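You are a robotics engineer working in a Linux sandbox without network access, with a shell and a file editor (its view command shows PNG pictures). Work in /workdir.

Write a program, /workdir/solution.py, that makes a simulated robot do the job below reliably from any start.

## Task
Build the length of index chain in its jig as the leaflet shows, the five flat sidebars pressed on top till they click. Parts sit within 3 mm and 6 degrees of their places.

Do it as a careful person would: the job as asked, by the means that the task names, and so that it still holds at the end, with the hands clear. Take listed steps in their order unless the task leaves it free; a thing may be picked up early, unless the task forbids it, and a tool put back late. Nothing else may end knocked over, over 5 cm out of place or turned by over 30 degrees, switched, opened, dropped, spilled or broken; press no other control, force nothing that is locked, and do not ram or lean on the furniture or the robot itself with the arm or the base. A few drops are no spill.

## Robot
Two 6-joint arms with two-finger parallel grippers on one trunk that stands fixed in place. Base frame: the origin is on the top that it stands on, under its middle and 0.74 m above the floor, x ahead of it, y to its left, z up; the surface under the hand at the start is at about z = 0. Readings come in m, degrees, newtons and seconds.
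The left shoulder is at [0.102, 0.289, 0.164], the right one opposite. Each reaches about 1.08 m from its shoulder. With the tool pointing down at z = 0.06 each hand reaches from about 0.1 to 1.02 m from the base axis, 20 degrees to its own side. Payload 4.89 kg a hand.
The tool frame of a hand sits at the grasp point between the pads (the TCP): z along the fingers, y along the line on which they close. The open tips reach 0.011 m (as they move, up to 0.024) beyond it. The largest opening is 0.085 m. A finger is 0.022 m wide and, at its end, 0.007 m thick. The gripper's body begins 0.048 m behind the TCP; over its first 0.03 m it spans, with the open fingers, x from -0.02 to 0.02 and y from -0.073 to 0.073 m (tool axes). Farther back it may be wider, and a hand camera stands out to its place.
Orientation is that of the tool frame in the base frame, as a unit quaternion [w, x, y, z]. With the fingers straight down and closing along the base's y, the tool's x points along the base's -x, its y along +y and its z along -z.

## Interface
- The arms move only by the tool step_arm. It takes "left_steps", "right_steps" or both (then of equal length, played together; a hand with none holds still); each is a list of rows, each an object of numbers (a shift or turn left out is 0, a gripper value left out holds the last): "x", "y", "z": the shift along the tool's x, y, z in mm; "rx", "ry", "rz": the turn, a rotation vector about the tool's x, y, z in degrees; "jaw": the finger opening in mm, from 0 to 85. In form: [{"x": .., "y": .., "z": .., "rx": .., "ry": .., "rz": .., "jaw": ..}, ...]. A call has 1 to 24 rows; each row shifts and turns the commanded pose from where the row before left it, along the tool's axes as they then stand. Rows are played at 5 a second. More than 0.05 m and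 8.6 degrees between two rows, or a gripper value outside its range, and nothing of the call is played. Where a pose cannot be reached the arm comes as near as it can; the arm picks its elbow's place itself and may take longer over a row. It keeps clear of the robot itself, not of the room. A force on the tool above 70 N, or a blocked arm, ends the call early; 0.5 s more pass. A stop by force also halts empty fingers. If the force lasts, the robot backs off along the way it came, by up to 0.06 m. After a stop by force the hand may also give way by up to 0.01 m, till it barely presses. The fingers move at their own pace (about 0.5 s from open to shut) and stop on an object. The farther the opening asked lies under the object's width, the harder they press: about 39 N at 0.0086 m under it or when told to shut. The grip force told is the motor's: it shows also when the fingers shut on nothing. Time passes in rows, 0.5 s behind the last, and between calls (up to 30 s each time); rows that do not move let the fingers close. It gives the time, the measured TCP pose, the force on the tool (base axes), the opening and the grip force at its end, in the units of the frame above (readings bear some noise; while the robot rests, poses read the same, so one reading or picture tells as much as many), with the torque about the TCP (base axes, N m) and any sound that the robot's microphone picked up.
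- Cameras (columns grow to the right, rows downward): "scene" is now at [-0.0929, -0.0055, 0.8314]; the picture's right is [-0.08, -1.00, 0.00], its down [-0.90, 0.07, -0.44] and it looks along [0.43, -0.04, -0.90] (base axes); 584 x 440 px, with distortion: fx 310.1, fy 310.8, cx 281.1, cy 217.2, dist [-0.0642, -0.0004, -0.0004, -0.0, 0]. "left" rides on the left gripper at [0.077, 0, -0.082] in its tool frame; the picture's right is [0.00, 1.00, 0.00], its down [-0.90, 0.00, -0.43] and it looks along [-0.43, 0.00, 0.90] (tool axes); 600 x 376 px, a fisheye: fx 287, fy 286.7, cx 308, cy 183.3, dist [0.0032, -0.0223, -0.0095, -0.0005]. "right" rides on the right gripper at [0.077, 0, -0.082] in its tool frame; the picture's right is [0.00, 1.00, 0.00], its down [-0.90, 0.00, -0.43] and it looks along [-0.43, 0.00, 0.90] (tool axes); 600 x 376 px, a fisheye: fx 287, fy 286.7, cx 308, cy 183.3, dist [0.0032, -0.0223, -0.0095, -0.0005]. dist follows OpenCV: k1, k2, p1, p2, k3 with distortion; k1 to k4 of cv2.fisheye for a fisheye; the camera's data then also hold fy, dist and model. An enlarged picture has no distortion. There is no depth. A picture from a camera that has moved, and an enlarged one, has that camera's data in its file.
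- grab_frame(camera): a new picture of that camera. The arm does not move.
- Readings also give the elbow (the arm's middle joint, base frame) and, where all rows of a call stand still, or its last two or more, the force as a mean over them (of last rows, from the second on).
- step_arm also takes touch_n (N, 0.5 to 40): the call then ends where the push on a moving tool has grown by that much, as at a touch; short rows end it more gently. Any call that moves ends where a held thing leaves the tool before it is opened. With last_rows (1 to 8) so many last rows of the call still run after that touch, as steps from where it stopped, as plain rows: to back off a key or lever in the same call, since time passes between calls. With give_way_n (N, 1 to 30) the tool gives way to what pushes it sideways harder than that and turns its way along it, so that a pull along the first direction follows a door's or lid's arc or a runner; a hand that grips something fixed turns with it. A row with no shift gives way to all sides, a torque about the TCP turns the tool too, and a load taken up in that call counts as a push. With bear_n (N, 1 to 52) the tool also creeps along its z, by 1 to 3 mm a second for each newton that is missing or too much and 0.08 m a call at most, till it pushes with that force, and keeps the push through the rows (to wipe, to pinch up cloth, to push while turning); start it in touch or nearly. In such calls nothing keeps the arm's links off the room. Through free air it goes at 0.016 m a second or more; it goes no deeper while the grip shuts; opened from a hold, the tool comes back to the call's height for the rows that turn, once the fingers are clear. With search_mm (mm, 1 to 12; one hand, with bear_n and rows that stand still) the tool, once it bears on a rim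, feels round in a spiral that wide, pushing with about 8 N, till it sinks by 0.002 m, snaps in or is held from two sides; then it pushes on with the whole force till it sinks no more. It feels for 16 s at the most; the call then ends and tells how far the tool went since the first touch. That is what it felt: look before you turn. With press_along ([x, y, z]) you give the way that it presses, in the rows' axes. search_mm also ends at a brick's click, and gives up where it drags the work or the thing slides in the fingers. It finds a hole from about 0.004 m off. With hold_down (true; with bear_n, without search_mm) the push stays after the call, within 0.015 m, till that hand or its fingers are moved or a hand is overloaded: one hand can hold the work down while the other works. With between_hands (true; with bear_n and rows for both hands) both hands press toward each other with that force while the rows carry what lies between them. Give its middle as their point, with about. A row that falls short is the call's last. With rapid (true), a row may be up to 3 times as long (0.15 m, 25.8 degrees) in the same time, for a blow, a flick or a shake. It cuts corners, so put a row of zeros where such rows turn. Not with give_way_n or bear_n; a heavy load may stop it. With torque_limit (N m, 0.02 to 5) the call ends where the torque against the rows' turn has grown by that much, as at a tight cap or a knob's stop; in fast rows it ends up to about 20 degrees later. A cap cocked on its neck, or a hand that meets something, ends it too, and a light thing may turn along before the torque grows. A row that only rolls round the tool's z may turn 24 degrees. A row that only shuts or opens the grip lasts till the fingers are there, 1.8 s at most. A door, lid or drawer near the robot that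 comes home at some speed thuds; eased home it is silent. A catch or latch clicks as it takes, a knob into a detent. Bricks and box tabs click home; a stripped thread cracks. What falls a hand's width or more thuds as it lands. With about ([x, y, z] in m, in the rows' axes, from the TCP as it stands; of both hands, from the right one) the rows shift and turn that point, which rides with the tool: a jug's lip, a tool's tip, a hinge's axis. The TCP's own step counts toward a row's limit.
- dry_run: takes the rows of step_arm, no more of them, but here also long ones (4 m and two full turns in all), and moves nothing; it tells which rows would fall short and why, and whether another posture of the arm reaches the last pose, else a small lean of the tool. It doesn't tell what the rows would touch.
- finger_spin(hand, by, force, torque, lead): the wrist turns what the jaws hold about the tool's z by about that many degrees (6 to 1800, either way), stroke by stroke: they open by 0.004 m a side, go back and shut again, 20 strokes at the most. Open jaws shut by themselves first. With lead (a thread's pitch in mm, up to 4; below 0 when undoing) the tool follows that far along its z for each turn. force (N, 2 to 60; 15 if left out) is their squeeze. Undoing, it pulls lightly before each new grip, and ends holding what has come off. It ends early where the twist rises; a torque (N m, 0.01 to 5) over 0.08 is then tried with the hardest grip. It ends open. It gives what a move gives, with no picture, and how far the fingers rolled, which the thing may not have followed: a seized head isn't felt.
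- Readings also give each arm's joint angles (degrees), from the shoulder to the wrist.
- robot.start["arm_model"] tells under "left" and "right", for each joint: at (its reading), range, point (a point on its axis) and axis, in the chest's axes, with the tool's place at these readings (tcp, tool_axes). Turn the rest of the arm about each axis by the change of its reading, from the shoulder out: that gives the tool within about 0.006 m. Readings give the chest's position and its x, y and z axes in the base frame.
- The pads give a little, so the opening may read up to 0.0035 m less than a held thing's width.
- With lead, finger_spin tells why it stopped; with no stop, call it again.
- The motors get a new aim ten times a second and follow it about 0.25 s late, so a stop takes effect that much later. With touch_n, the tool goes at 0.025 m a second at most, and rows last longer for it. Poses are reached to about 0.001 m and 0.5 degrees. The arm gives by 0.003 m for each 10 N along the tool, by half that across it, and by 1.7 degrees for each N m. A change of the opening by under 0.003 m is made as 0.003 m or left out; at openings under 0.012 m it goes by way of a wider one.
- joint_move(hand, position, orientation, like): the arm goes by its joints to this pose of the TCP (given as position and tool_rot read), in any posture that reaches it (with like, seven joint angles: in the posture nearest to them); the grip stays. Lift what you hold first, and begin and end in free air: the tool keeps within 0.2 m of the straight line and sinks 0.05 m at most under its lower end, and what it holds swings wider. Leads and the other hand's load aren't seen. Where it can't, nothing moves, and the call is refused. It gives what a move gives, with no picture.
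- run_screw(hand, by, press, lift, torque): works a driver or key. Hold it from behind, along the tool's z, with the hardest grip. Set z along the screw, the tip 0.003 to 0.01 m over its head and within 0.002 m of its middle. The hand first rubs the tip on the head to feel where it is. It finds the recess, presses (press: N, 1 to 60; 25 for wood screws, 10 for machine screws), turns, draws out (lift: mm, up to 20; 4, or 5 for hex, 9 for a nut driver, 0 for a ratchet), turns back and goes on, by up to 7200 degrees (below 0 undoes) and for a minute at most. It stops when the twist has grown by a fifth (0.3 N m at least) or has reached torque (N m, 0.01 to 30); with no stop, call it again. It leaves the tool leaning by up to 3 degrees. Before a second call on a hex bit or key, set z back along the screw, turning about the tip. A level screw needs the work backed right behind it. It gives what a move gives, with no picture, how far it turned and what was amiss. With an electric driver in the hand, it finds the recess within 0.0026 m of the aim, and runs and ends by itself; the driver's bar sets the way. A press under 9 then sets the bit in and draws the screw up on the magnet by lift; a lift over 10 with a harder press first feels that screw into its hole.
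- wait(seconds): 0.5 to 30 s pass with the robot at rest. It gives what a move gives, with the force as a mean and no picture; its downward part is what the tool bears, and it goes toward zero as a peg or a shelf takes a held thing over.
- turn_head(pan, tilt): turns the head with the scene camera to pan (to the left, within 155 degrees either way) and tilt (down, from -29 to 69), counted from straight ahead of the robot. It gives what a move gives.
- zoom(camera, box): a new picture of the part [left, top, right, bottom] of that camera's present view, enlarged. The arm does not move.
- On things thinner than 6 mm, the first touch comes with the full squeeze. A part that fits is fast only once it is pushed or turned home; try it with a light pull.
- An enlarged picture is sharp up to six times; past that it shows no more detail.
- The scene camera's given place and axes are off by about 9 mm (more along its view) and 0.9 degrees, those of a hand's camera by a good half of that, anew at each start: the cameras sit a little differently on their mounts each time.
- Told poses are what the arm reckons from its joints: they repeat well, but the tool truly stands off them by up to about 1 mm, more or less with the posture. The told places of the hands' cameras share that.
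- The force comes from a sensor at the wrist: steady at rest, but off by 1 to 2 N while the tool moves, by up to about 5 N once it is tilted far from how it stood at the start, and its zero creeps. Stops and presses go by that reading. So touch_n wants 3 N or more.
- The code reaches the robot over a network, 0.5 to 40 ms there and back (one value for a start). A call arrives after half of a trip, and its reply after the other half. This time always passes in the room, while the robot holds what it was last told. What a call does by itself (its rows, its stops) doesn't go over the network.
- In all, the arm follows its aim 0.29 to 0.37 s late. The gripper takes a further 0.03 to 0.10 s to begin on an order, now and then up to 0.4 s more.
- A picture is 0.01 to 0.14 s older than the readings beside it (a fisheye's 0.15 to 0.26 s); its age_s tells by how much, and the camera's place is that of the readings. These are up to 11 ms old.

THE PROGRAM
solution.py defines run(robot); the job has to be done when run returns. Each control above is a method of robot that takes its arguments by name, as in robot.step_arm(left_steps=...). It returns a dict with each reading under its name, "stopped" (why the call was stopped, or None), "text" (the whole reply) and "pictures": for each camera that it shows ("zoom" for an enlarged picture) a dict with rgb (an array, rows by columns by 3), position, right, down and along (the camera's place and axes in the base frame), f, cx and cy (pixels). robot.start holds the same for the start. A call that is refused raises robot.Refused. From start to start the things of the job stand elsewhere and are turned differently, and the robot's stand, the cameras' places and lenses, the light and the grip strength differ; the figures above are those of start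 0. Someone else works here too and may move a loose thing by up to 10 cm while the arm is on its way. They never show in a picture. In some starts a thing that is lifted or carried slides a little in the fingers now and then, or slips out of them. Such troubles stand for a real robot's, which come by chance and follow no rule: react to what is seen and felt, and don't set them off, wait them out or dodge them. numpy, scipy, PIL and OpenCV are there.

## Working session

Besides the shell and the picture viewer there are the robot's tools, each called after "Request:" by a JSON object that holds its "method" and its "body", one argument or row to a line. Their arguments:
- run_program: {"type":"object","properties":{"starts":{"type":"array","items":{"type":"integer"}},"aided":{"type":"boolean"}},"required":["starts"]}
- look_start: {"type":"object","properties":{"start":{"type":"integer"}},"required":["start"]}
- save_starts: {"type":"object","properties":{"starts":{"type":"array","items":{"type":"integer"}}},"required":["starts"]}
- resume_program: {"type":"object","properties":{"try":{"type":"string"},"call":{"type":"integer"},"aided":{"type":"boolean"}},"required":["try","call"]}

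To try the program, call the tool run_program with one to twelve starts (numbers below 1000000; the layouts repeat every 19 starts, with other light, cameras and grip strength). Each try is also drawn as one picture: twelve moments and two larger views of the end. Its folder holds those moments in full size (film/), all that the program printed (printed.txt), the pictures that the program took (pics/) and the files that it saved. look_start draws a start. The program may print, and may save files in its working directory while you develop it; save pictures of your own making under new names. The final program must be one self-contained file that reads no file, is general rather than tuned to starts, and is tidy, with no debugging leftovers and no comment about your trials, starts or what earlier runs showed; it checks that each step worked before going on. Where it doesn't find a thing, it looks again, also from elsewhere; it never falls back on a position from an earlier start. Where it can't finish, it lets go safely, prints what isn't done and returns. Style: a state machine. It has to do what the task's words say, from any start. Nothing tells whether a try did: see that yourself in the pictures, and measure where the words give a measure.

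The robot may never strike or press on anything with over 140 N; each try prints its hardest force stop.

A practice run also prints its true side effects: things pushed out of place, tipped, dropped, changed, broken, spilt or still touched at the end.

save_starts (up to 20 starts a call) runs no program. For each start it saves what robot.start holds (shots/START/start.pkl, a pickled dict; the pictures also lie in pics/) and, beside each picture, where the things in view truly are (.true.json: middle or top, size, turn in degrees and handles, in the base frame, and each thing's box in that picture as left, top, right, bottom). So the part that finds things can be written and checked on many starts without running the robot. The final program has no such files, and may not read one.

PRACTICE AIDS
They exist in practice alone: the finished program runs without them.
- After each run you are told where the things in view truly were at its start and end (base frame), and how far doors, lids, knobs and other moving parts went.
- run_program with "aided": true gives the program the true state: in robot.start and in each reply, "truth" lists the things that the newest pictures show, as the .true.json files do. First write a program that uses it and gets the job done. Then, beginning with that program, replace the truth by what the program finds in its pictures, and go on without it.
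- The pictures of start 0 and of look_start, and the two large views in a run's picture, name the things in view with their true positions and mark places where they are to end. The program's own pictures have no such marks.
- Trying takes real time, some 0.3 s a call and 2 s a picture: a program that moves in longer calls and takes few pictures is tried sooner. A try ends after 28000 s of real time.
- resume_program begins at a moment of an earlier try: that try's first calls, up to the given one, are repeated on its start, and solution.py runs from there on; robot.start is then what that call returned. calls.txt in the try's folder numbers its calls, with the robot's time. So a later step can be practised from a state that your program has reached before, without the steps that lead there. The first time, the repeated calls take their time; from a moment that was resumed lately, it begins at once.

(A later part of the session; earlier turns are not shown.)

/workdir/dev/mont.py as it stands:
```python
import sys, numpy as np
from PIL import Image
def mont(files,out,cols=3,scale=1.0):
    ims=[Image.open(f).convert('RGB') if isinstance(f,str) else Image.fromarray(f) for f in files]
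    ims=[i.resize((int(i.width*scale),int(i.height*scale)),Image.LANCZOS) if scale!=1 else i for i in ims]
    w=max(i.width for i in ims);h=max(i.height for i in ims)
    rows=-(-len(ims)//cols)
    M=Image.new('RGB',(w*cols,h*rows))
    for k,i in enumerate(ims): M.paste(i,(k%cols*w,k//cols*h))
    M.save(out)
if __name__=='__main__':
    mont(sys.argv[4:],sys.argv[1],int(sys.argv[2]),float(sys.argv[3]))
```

View /workdir/tmp/a.png

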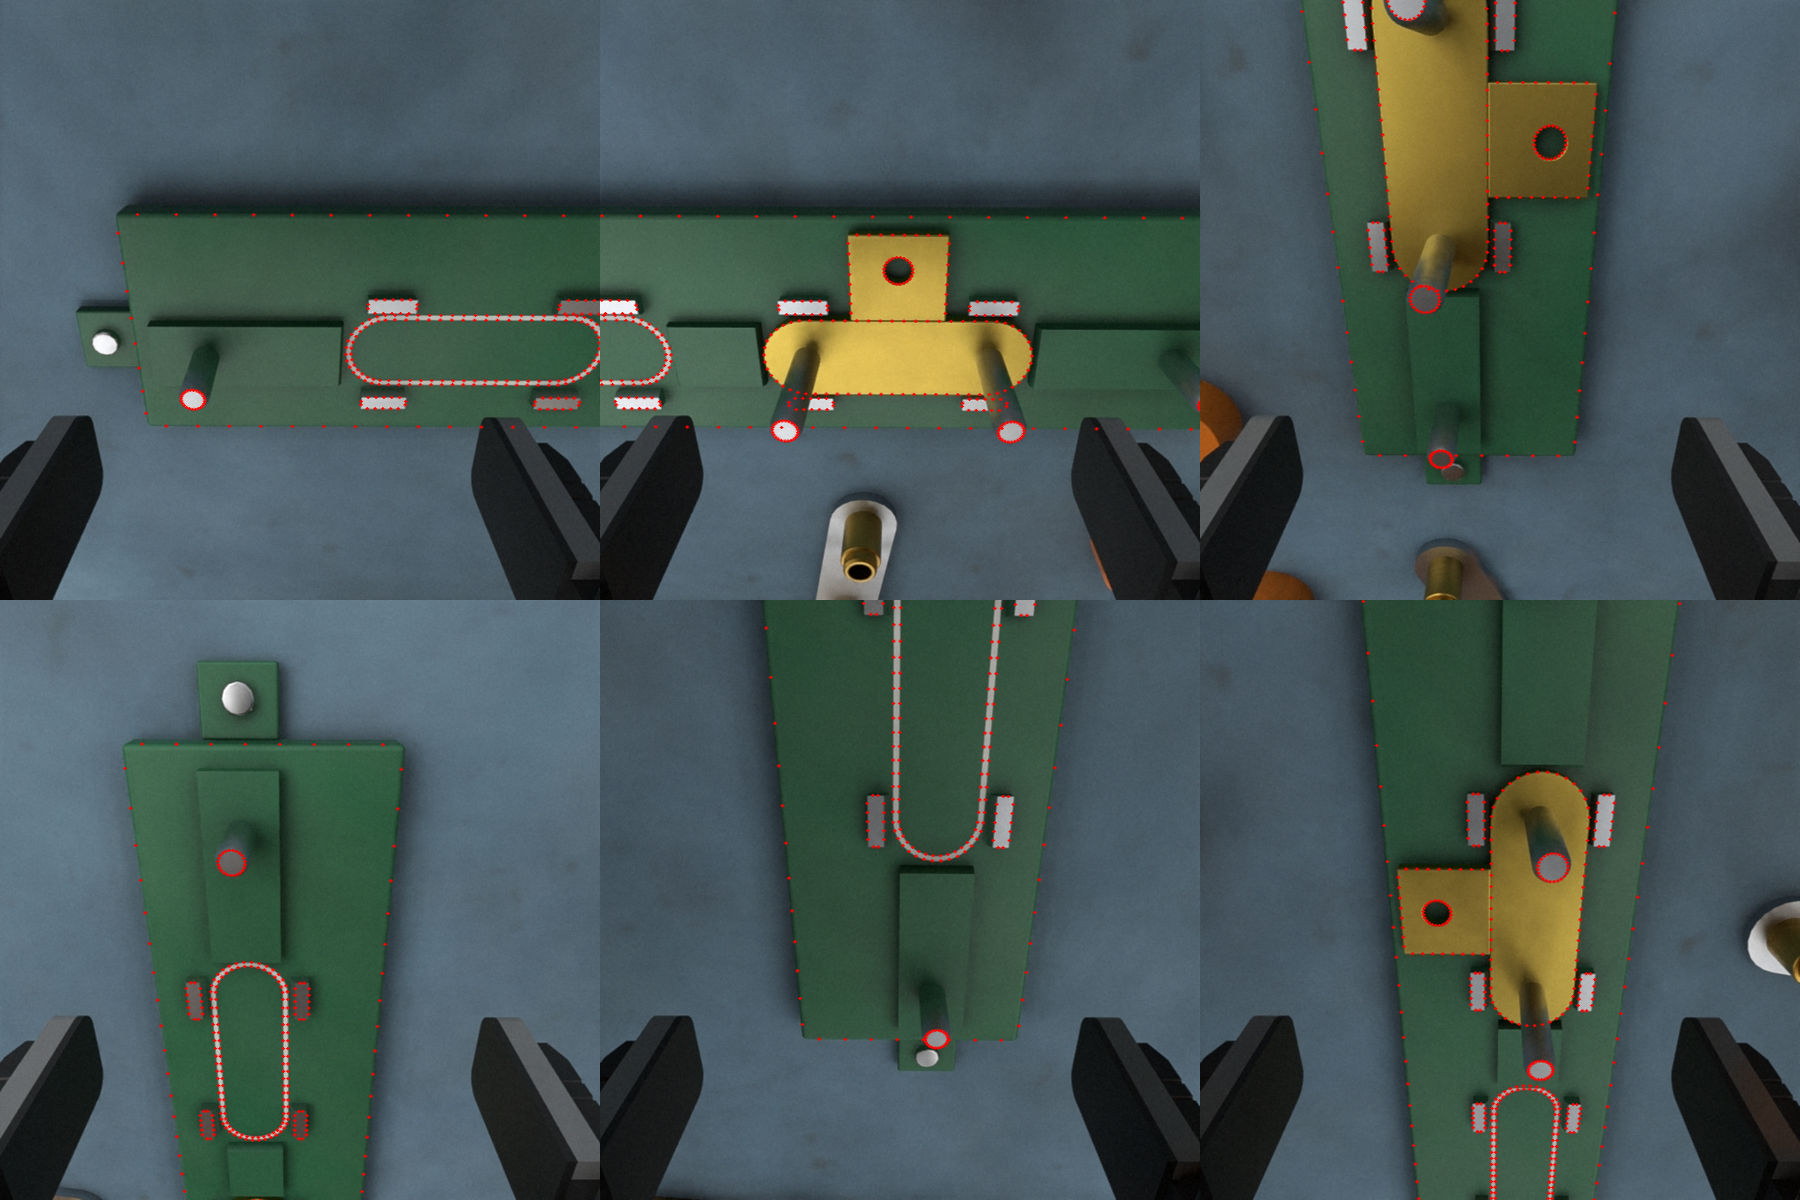

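```bash
cd /workdir; head -6 runs/004_start0/printed.txt | rev | cut -c1-25 | rev; cat > dev/base2.py <<'E'
import pickle, time, re
import numpy as np, cv2
from scipy.spatial.transform import Rotation as Rot
np.set_printoptions(precision=2,suppress=True,linewidth=200)
SIDE={'right':1,'left':-1}
def quat2R(q): return Rot.from_quat([q[1],q[2],q[3],q[0]]).as_matrix()
def down(yaw): return Rot.from_rotvec([0,0,yaw],degrees=True).as_matrix()@np.diag([-1.,1,-1])
class R:
    def __init__(s,robot):
        s.r=robot; s.last=robot.start; s.log=[]; s.cmd={h:s.pose(h) for h in SIDE}
    def pose(s,h):
        Rm=quat2R(s.last[h+'_tool_rot']); q=s.last[h+'_joint angles']; rough=SIDE[h]*(q[0]-q[6])
        yaw=np.degrees(np.arctan2(-Rm[0,1],Rm[1,1])); yaw=rough+(yaw-rough+180)%360-180
        return np.append(np.array(s.last[h+'_position'])*1000,yaw)
    def rows(s,a,b,n=None,step=40,ang=8):
        d=b-a
        n=n or int(max(1,np.ceil(np.linalg.norm(d[:3])/step),np.ceil(abs(d[3])/ang)))
        out=[]
        for i in range(n):
            v=down(a[3]+d[3]*i/n).T@d[:3]/n
            out.append(dict(x=float(v[0]),y=float(v[1]),z=float(v[2]),rz=float(-d[3]/n)))
        return out
    def dry(s,h,*pts):
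        a=s.cmd[h];rows=[]
        for b in pts: b=np.array(b,float); rows+=s.rows(a,b,1); a=b
        return s.r.dry_run(**{h+'_steps':rows})['text']
    def move(s,h,b,jaw=None,quiet=False,**k):
        b=np.array(b,float); t=s.dry(h,b)
        if 'short' in t: raise RuntimeError(t)
        rows=s.rows(s.cmd[h],b,**k)+[{},{}]
        if jaw is not None: rows[0]['jaw']=jaw
        while rows:
            s.last=s.r.step_arm(**{h+'_steps':rows[:24]}); rows=rows[24:]
        s.cmd[h]=b; e=s.pose(h)-b
        if not quiet: print('move',h,b,'err',e,s.last['stopped'],s.last['time_s'],s.last[h+'_joint angles'])
        if abs(e).max()>4: raise RuntimeError('off')
    def keep(s,name,rep):
        s.log.append((name,list(rep['pictures'].values())[0],{k:v for k,v in s.last.items() if k not in('pictures','truth','text','arm_model')},dict(s.cmd))); return rep
    def save(s): pickle.dump(s.log,open('log.pkl','wb'))
E
cat dev/base2.py > solution.py; cat >> solution.py <<'E'
def run(robot):
    r=R(robot); t0=time.time()
    try:
        h='right'
        print(r.dry(h,[466,23,150,0]))
        r.move(h,[466,23,150,0])
        for yaw in(0,80,-100):
            r.move(h,[466,23,55,yaw])
            r.keep('bush '+h,robot.zoom(camera=h,box=[210,90,410,290]))
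        r.move(h,[446,154,70,0])
        for yaw in(0,80):
            r.move(h,[446,154,45,yaw])
            r.keep('roller '+h,robot.zoom(camera=h,box=[240,150,380,290]))
        r.move(h,[446,154,100,0])
        r.move(h,[400,-200,100,0])
        for p in([344,-372,55],[300,-366,55]):
          for yaw in(-6,84,-96):
            r.move(h,p+[yaw])
            r.keep('rack '+h,robot.zoom(camera=h,box=[190,70,430,310]))
        r.move(h,[400,-400,250,0])
        h='left'
        for yaw in(0,90,-90):
            r.move(h,[518,361,75,yaw])
            r.keep('pin '+h,robot.zoom(camera=h,box=[210,90,410,290]))
        r.move(h,[450,450,250,0])
        print('real',time.time()-t0)
        for pan,tilt in[(90,30),(150,30),(-150,30),(-90,30),(0,20),(0,69)]:
            r.last=robot.turn_head(pan=pan,tilt=tilt); r.keep('head',robot.grab_frame(camera='scene'))
        rng=np.random.default_rng(0); res=[]; t1=time.time()
        for i in range(400):
            h=['right','left'][i%2]; s=SIDE[h]; z=rng.choice([25,60,110]); 
            if i%4<2: a=np.array([300,rng.uniform(-120,150)*s,z,0]); b=np.array([rng.uniform(-120,0),rng.uniform(-120,200)*s,z,0])
            else:
                an=rng.uniform(-.8,1.4); a=np.array([60+350*np.cos(an),s*(-420+350*np.sin(an)),z,0]); b=np.array([60+140*np.cos(an),s*(-420+140*np.sin(an)),z,0])
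            a[3]=b[3]=s*(40+rng.uniform(-130,130)) if i%4>=2 else s*(80+rng.uniform(-150,150))
            res.append((h,a,b,r.dry(h,a,b)))
        print('dry',(time.time()-t1)/400)
        pickle.dump(res,open('dry.pkl','wb'))
    finally:
        r.save()
E
```

```text
bash: rev: command not found
bash: rev: command not found
```

Request:
{"method": "run_program", "body": {
  "starts": [0]
}}

```text
start 0: the program ran to its end; ended at 98 s after 471 calls; force stops 0; side effects: none; picture: runs/006_start0/film.png
truly, at the start (base frame, m): pin link middle [0.518, 0.361, 0.022], turned 5.0 degrees; bushed sidebar middle [0.332, 0.269, 0.014], turned 116.0 degrees; chain roller middle [0.148, 0.292, 0.009], turned 134.0 degrees; chain roller middle [0.473, 0.433, 0.009], turned -155.0 degrees; bushed sidebar middle [0.466, 0.023, 0.014], turned -10.0 degrees; chain roller middle [0.434, 0.268, 0.009], turned 88.0 degrees; chain roller middle [0.197, 0.061, 0.009], turned 153.0 degrees; bushed sidebar middle [0.158, -0.189, 0.014], turned 83.0 degrees; chain roller middle [0.446, 0.154, 0.009], turned -82.0 degrees; chain roller middle [0.523, 0.241, 0.009], turned 73.0 degrees; inner sidebar middle [0.165, -0.354, 0.016], turned -96.0 degrees; inner sidebar middle [0.225, -0.36, 0.016], turned -96.0 degrees; inner sidebar middle [0.284, -0.366, 0.016], turned -96.0 degrees; outer sidebar middle [0.344, -0.372, 0.016], turned -96.0 degrees; outer sidebar middle [0.404, -0.378, 0.016], turned -96.0 degrees; chain leaflet middle [0.647, -0.017, 0.133], turned -91.0 degrees
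truly, at the end (base frame, m): pin link middle [0.518, 0.361, 0.022], turned 5.0 degrees; bushed sidebar middle [0.332, 0.269, 0.014], turned 116.0 degrees; chain roller middle [0.473, 0.433, 0.009], turned -155.0 degrees; bushed sidebar middle [0.466, 0.023, 0.014], turned -10.0 degrees; chain roller middle [0.434, 0.268, 0.009], turned 88.0 degrees; chain roller middle [0.197, 0.061, 0.009], turned 153.0 degrees; bushed sidebar middle [0.158, -0.189, 0.014], turned 83.0 degrees; chain roller middle [0.446, 0.154, 0.009], turned -82.0 degrees; chain roller middle [0.523, 0.241, 0.009], turned 73.0 degrees; inner sidebar middle [0.165, -0.354, 0.016], turned -96.0 degrees; inner sidebar middle [0.225, -0.36, 0.016], turned -96.0 degrees; inner sidebar middle [0.284, -0.366, 0.016], turned -96.0 degrees; outer sidebar middle [0.344, -0.372, 0.016], turned -96.0 degrees; outer sidebar middle [0.404, -0.378, 0.016], turned -96.0 degrees; sidebar rest middle [0.284, -0.366, 0.007], turned -96.0 degrees; spacer middle [0.704, 0.52, 0.013], turned -116.0 degrees
every row is in reach
move right [466.  23. 150.   0.] err [-0.4  -0.4   0.4  -0.11] None 2.0 [34.6, 18.4, 0.0, 98.0, 116.5, 90.0, 34.7]
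move right [466.  23.  55.   0.] err [-0.1  -0.1   0.3  -0.11] None 3.7 [34.6, 25.6, 0.0, 104.0, 129.6, 90.0, 34.7]
move right [466.  23.  55.  80.] err [-0.2   0.    0.2   0.02] None 6.9 [34.6, 25.6, 0.0, 104.0, 129.6, 89.9, -45.4]
move right [ 466.   23.   55. -100.] err [-0.4   0.    0.3   0.02] None 13.4 [34.6, 25.6, 0.0, 104.0, 129.5, 90.0, 134.6]
move right [446. 154.  70.   0.] err [-0.1  0.2  0.9 -0. ] None 17.1 [44.8, 34.7, 0.0, 86.1, 120.8, 89.7, 44.8]
move right [446. 154.  45.   0.] err [-0.2  0.3  0.6  0. ] None 18.5 [45.0, 36.5, 0.0, 87.4, 124.0, 90.1, 45.0]
move right [446. 154.  45.  80.] err [-0.4   0.4   0.5   0.02] None 21.6 [44.9, 36.5, 0.0, 87.4, 123.9, 89.8, -35.1]
move right [446. 154. 100.   0.] err [ 0.2   0.2   0.7  -0.23] None 24.8 [45.0, 32.8, 0.0, 84.4, 117.2, 90.2, 45.2]
move right [ 400. -200.  100.    0.] err [-0.6   1.    0.8  -0.11] None 27.8 [13.8, -3.1, 0.0, 132.0, 129.0, 90.1, 14.0]
move right [ 344. -372.   55.   -6.] err [-0.5   1.3   1.    0.04] None 29.9 [-18.0, -17.7, 0.0, 151.5, 133.9, 89.9, -12.0]
move right [ 344. -372.   55.   84.] err [-0.2   0.2   0.8  -0.16] None 33.5 [-18.0, -17.5, 0.0, 151.4, 133.8, 90.0, -101.9]
move right [ 344. -372.   55.  -96.] err [-0.1   0.    0.5  -0.16] None 39.9 [-17.9, -17.4, 0.0, 151.4, 134.0, 90.2, 78.2]
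move right [ 300. -366.   55.   -6.] err [-0.4   0.7   0.5  -0.19] None 43.5 [-20.4, -29.0, 0.0, 156.4, 127.5, 89.8, -14.3]
move right [ 300. -366.   55.   84.] err [-0.4   0.9   0.7  -0.32] None 47.1 [-20.1, -28.8, 0.0, 156.3, 127.5, 90.0, -103.8]
move right [ 300. -366.   55.  -96.] err [-0.6  0.7  0.8 -0. ] None 53.6 [-20.1, -28.8, 0.0, 156.2, 127.3, 90.1, 75.9]
move right [ 400. -400.  250.    0.] err [-1.1   0.4   0.5  -0.23] None 57.1 [-19.9, -24.5, 0.0, 123.1, 98.8, 89.9, -19.7]
move left [518. 361.  75.   0.] err [-0.8  0.4 -0.3  0. ] None 59.5 [-9.6, 7.5, 0.0, 125.7, 133.2, 90.0, -9.6]
move left [518. 361.  75.  90.] err [-0.2   0.3  -0.4  -0.16] None 63.0 [-9.6, 7.6, 0.0, 125.6, 133.1, 90.0, 80.3]
move left [518. 361.  75. -90.] err [-0.3   0.2  -0.4  -0.16] None 69.5 [-9.6, 7.6, 0.0, 125.6, 133.1, 90.0, -99.8]
move left [450. 450. 250.   0.] err [-0.4  0.5  0.4 -0. ] None 73.1 [-24.7, -16.0, 0.0, 117.8, 101.8, 89.7, -24.7]
real 64.11569452285767
dry 0.11291304647922516
```

```bash
cd /workdir/runs/006_start0/pics;  python3 ../../../dev/mont.py /workdir/tmp/a.png 3 1 $(ls *zoom.png | head -9); python3 ../../../dev/mont.py /workdir/tmp/b.png 3 1 $(ls *zoom.png | tail -3) $(ls *scene.png | tail -6); cd ..; python3 -c "
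import pickle
for h,a,b,t in pickle.load(open('dry.pkl','rb'))[:14]: print(h,a.round(),b.round(),t)"
```

```text
right [300. -47. 110. 174.] [-115. -115.  110.  174.] every row is in reach
left [ 300. -126.   60.  -93.] [ -47. -113.   60.  -93.] left hand would fall short: row 2 (row 2: the arm would meet the robot's body; short by 0.082 m and 0.0 degrees; no clear posture reaches the last pose from here; it does with the tool turned by [2.0, 30.0, 0.0] degrees about the base axes)
right [ 251. -126.   60.  -89.] [ 136. -303.   60.  -89.] right hand would fall short: row 2 (row 2: the arm would meet the robot's body; short by 0.076 m and 0.0 degrees; no clear posture reaches the last pose from here; it does with the tool turned by [-30.0, 0.0, 0.0] degrees about the base axes)
left [223. 110. 110.  81.] [125. 296. 110.  81.] left hand would fall short: row 2 (row 2: the arm would meet the robot's body; short by 0.073 m and 0.0 degrees; no clear posture reaches the last pose from here; it does with the tool turned by [30.0, -5.0, 0.0] degrees about the base axes)
right [300. -73. 110.  20.] [-16.  53. 110.  20.] right hand would fall short: row 2 (row 2: the arm would meet the robot's body; short by 0.109 m and 0.0 degrees; no clear posture reaches the last pose from here)
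left [ 300.    6.  110. -131.] [-117.   80.  110. -131.] left hand would fall short: row 2 (row 2: the arm would meet the robot's body; short by 0.143 m and 0.0 degrees; another posture of the arm reaches the last pose)
right [ 358. -236.   60.   10.] [ 179. -346.   60.   10.] right hand would fall short: row 2 (row 2: the arm would meet the robot's body; short by 0.088 m and 0.0 degrees; no clear posture reaches the last pose from here)
left [ 122.   75.   60. -165.] [  85.  282.   60. -165.] left hand would fall short: row 2 (row 2: the arm would meet the robot's body; short by 0.079 m and 0.0 degrees; no clear posture reaches the last pose from here)
right [300.  56.  60. -29.] [-37.   4.  60. -29.] right hand would fall short: row 2 (row 2: the arm would meet the robot's body; short by 0.123 m and 0.0 degrees; no clear posture reaches the last pose from here)
left [300. -75. 110. -76.] [-57.  21. 110. -76.] left hand would fall short: row 2 (row 2: the arm would meet the robot's body; short by 0.137 m and 0.0 degrees; no clear posture reaches the last pose from here; it does with the tool turned by [-8.0, -13.0, 0.0] degrees about the base axes)
right [169. -87. 110.   3.] [ 103. -287.  110.    3.] right hand would fall short: row 2 (row 2: the arm would meet the robot's body; short by 0.067 m and 0.0 degrees; no clear posture reaches the last pose from here; it does with the tool turned by [-30.0, -1.0, 0.0] degrees about the base axes)
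left [374. 265. 110.   6.] [186. 358. 110.   6.] left hand would fall short: row 2 (row 2: the arm would meet the robot's body; short by 0.078 m and 0.0 degrees; no clear posture reaches the last pose from here; it does with the tool turned by [19.0, 23.0, 0.0] degrees about the base axes)
right [300. -29. 110.  -2.] [-73. 165. 110.  -2.] right hand would fall short: row 2 (row 2: the arm would meet the robot's body; short by 0.102 m and 0.0 degrees; no clear posture reaches the last pose from here; it does with the tool turned by [-15.0, 1.0, 0.0] degrees about the base axes)
left [ 300.  -48.   60. -166.] [-110. -146.   60. -166.] left hand would fall short: row 2 (row 2: the arm would meet the robot's body; short by 0.149 m and 0.0 degrees; no clear posture reaches the last pose from here; it does with the tool turned by [15.0, 4.0, 0.0] degrees about the base axes)
```

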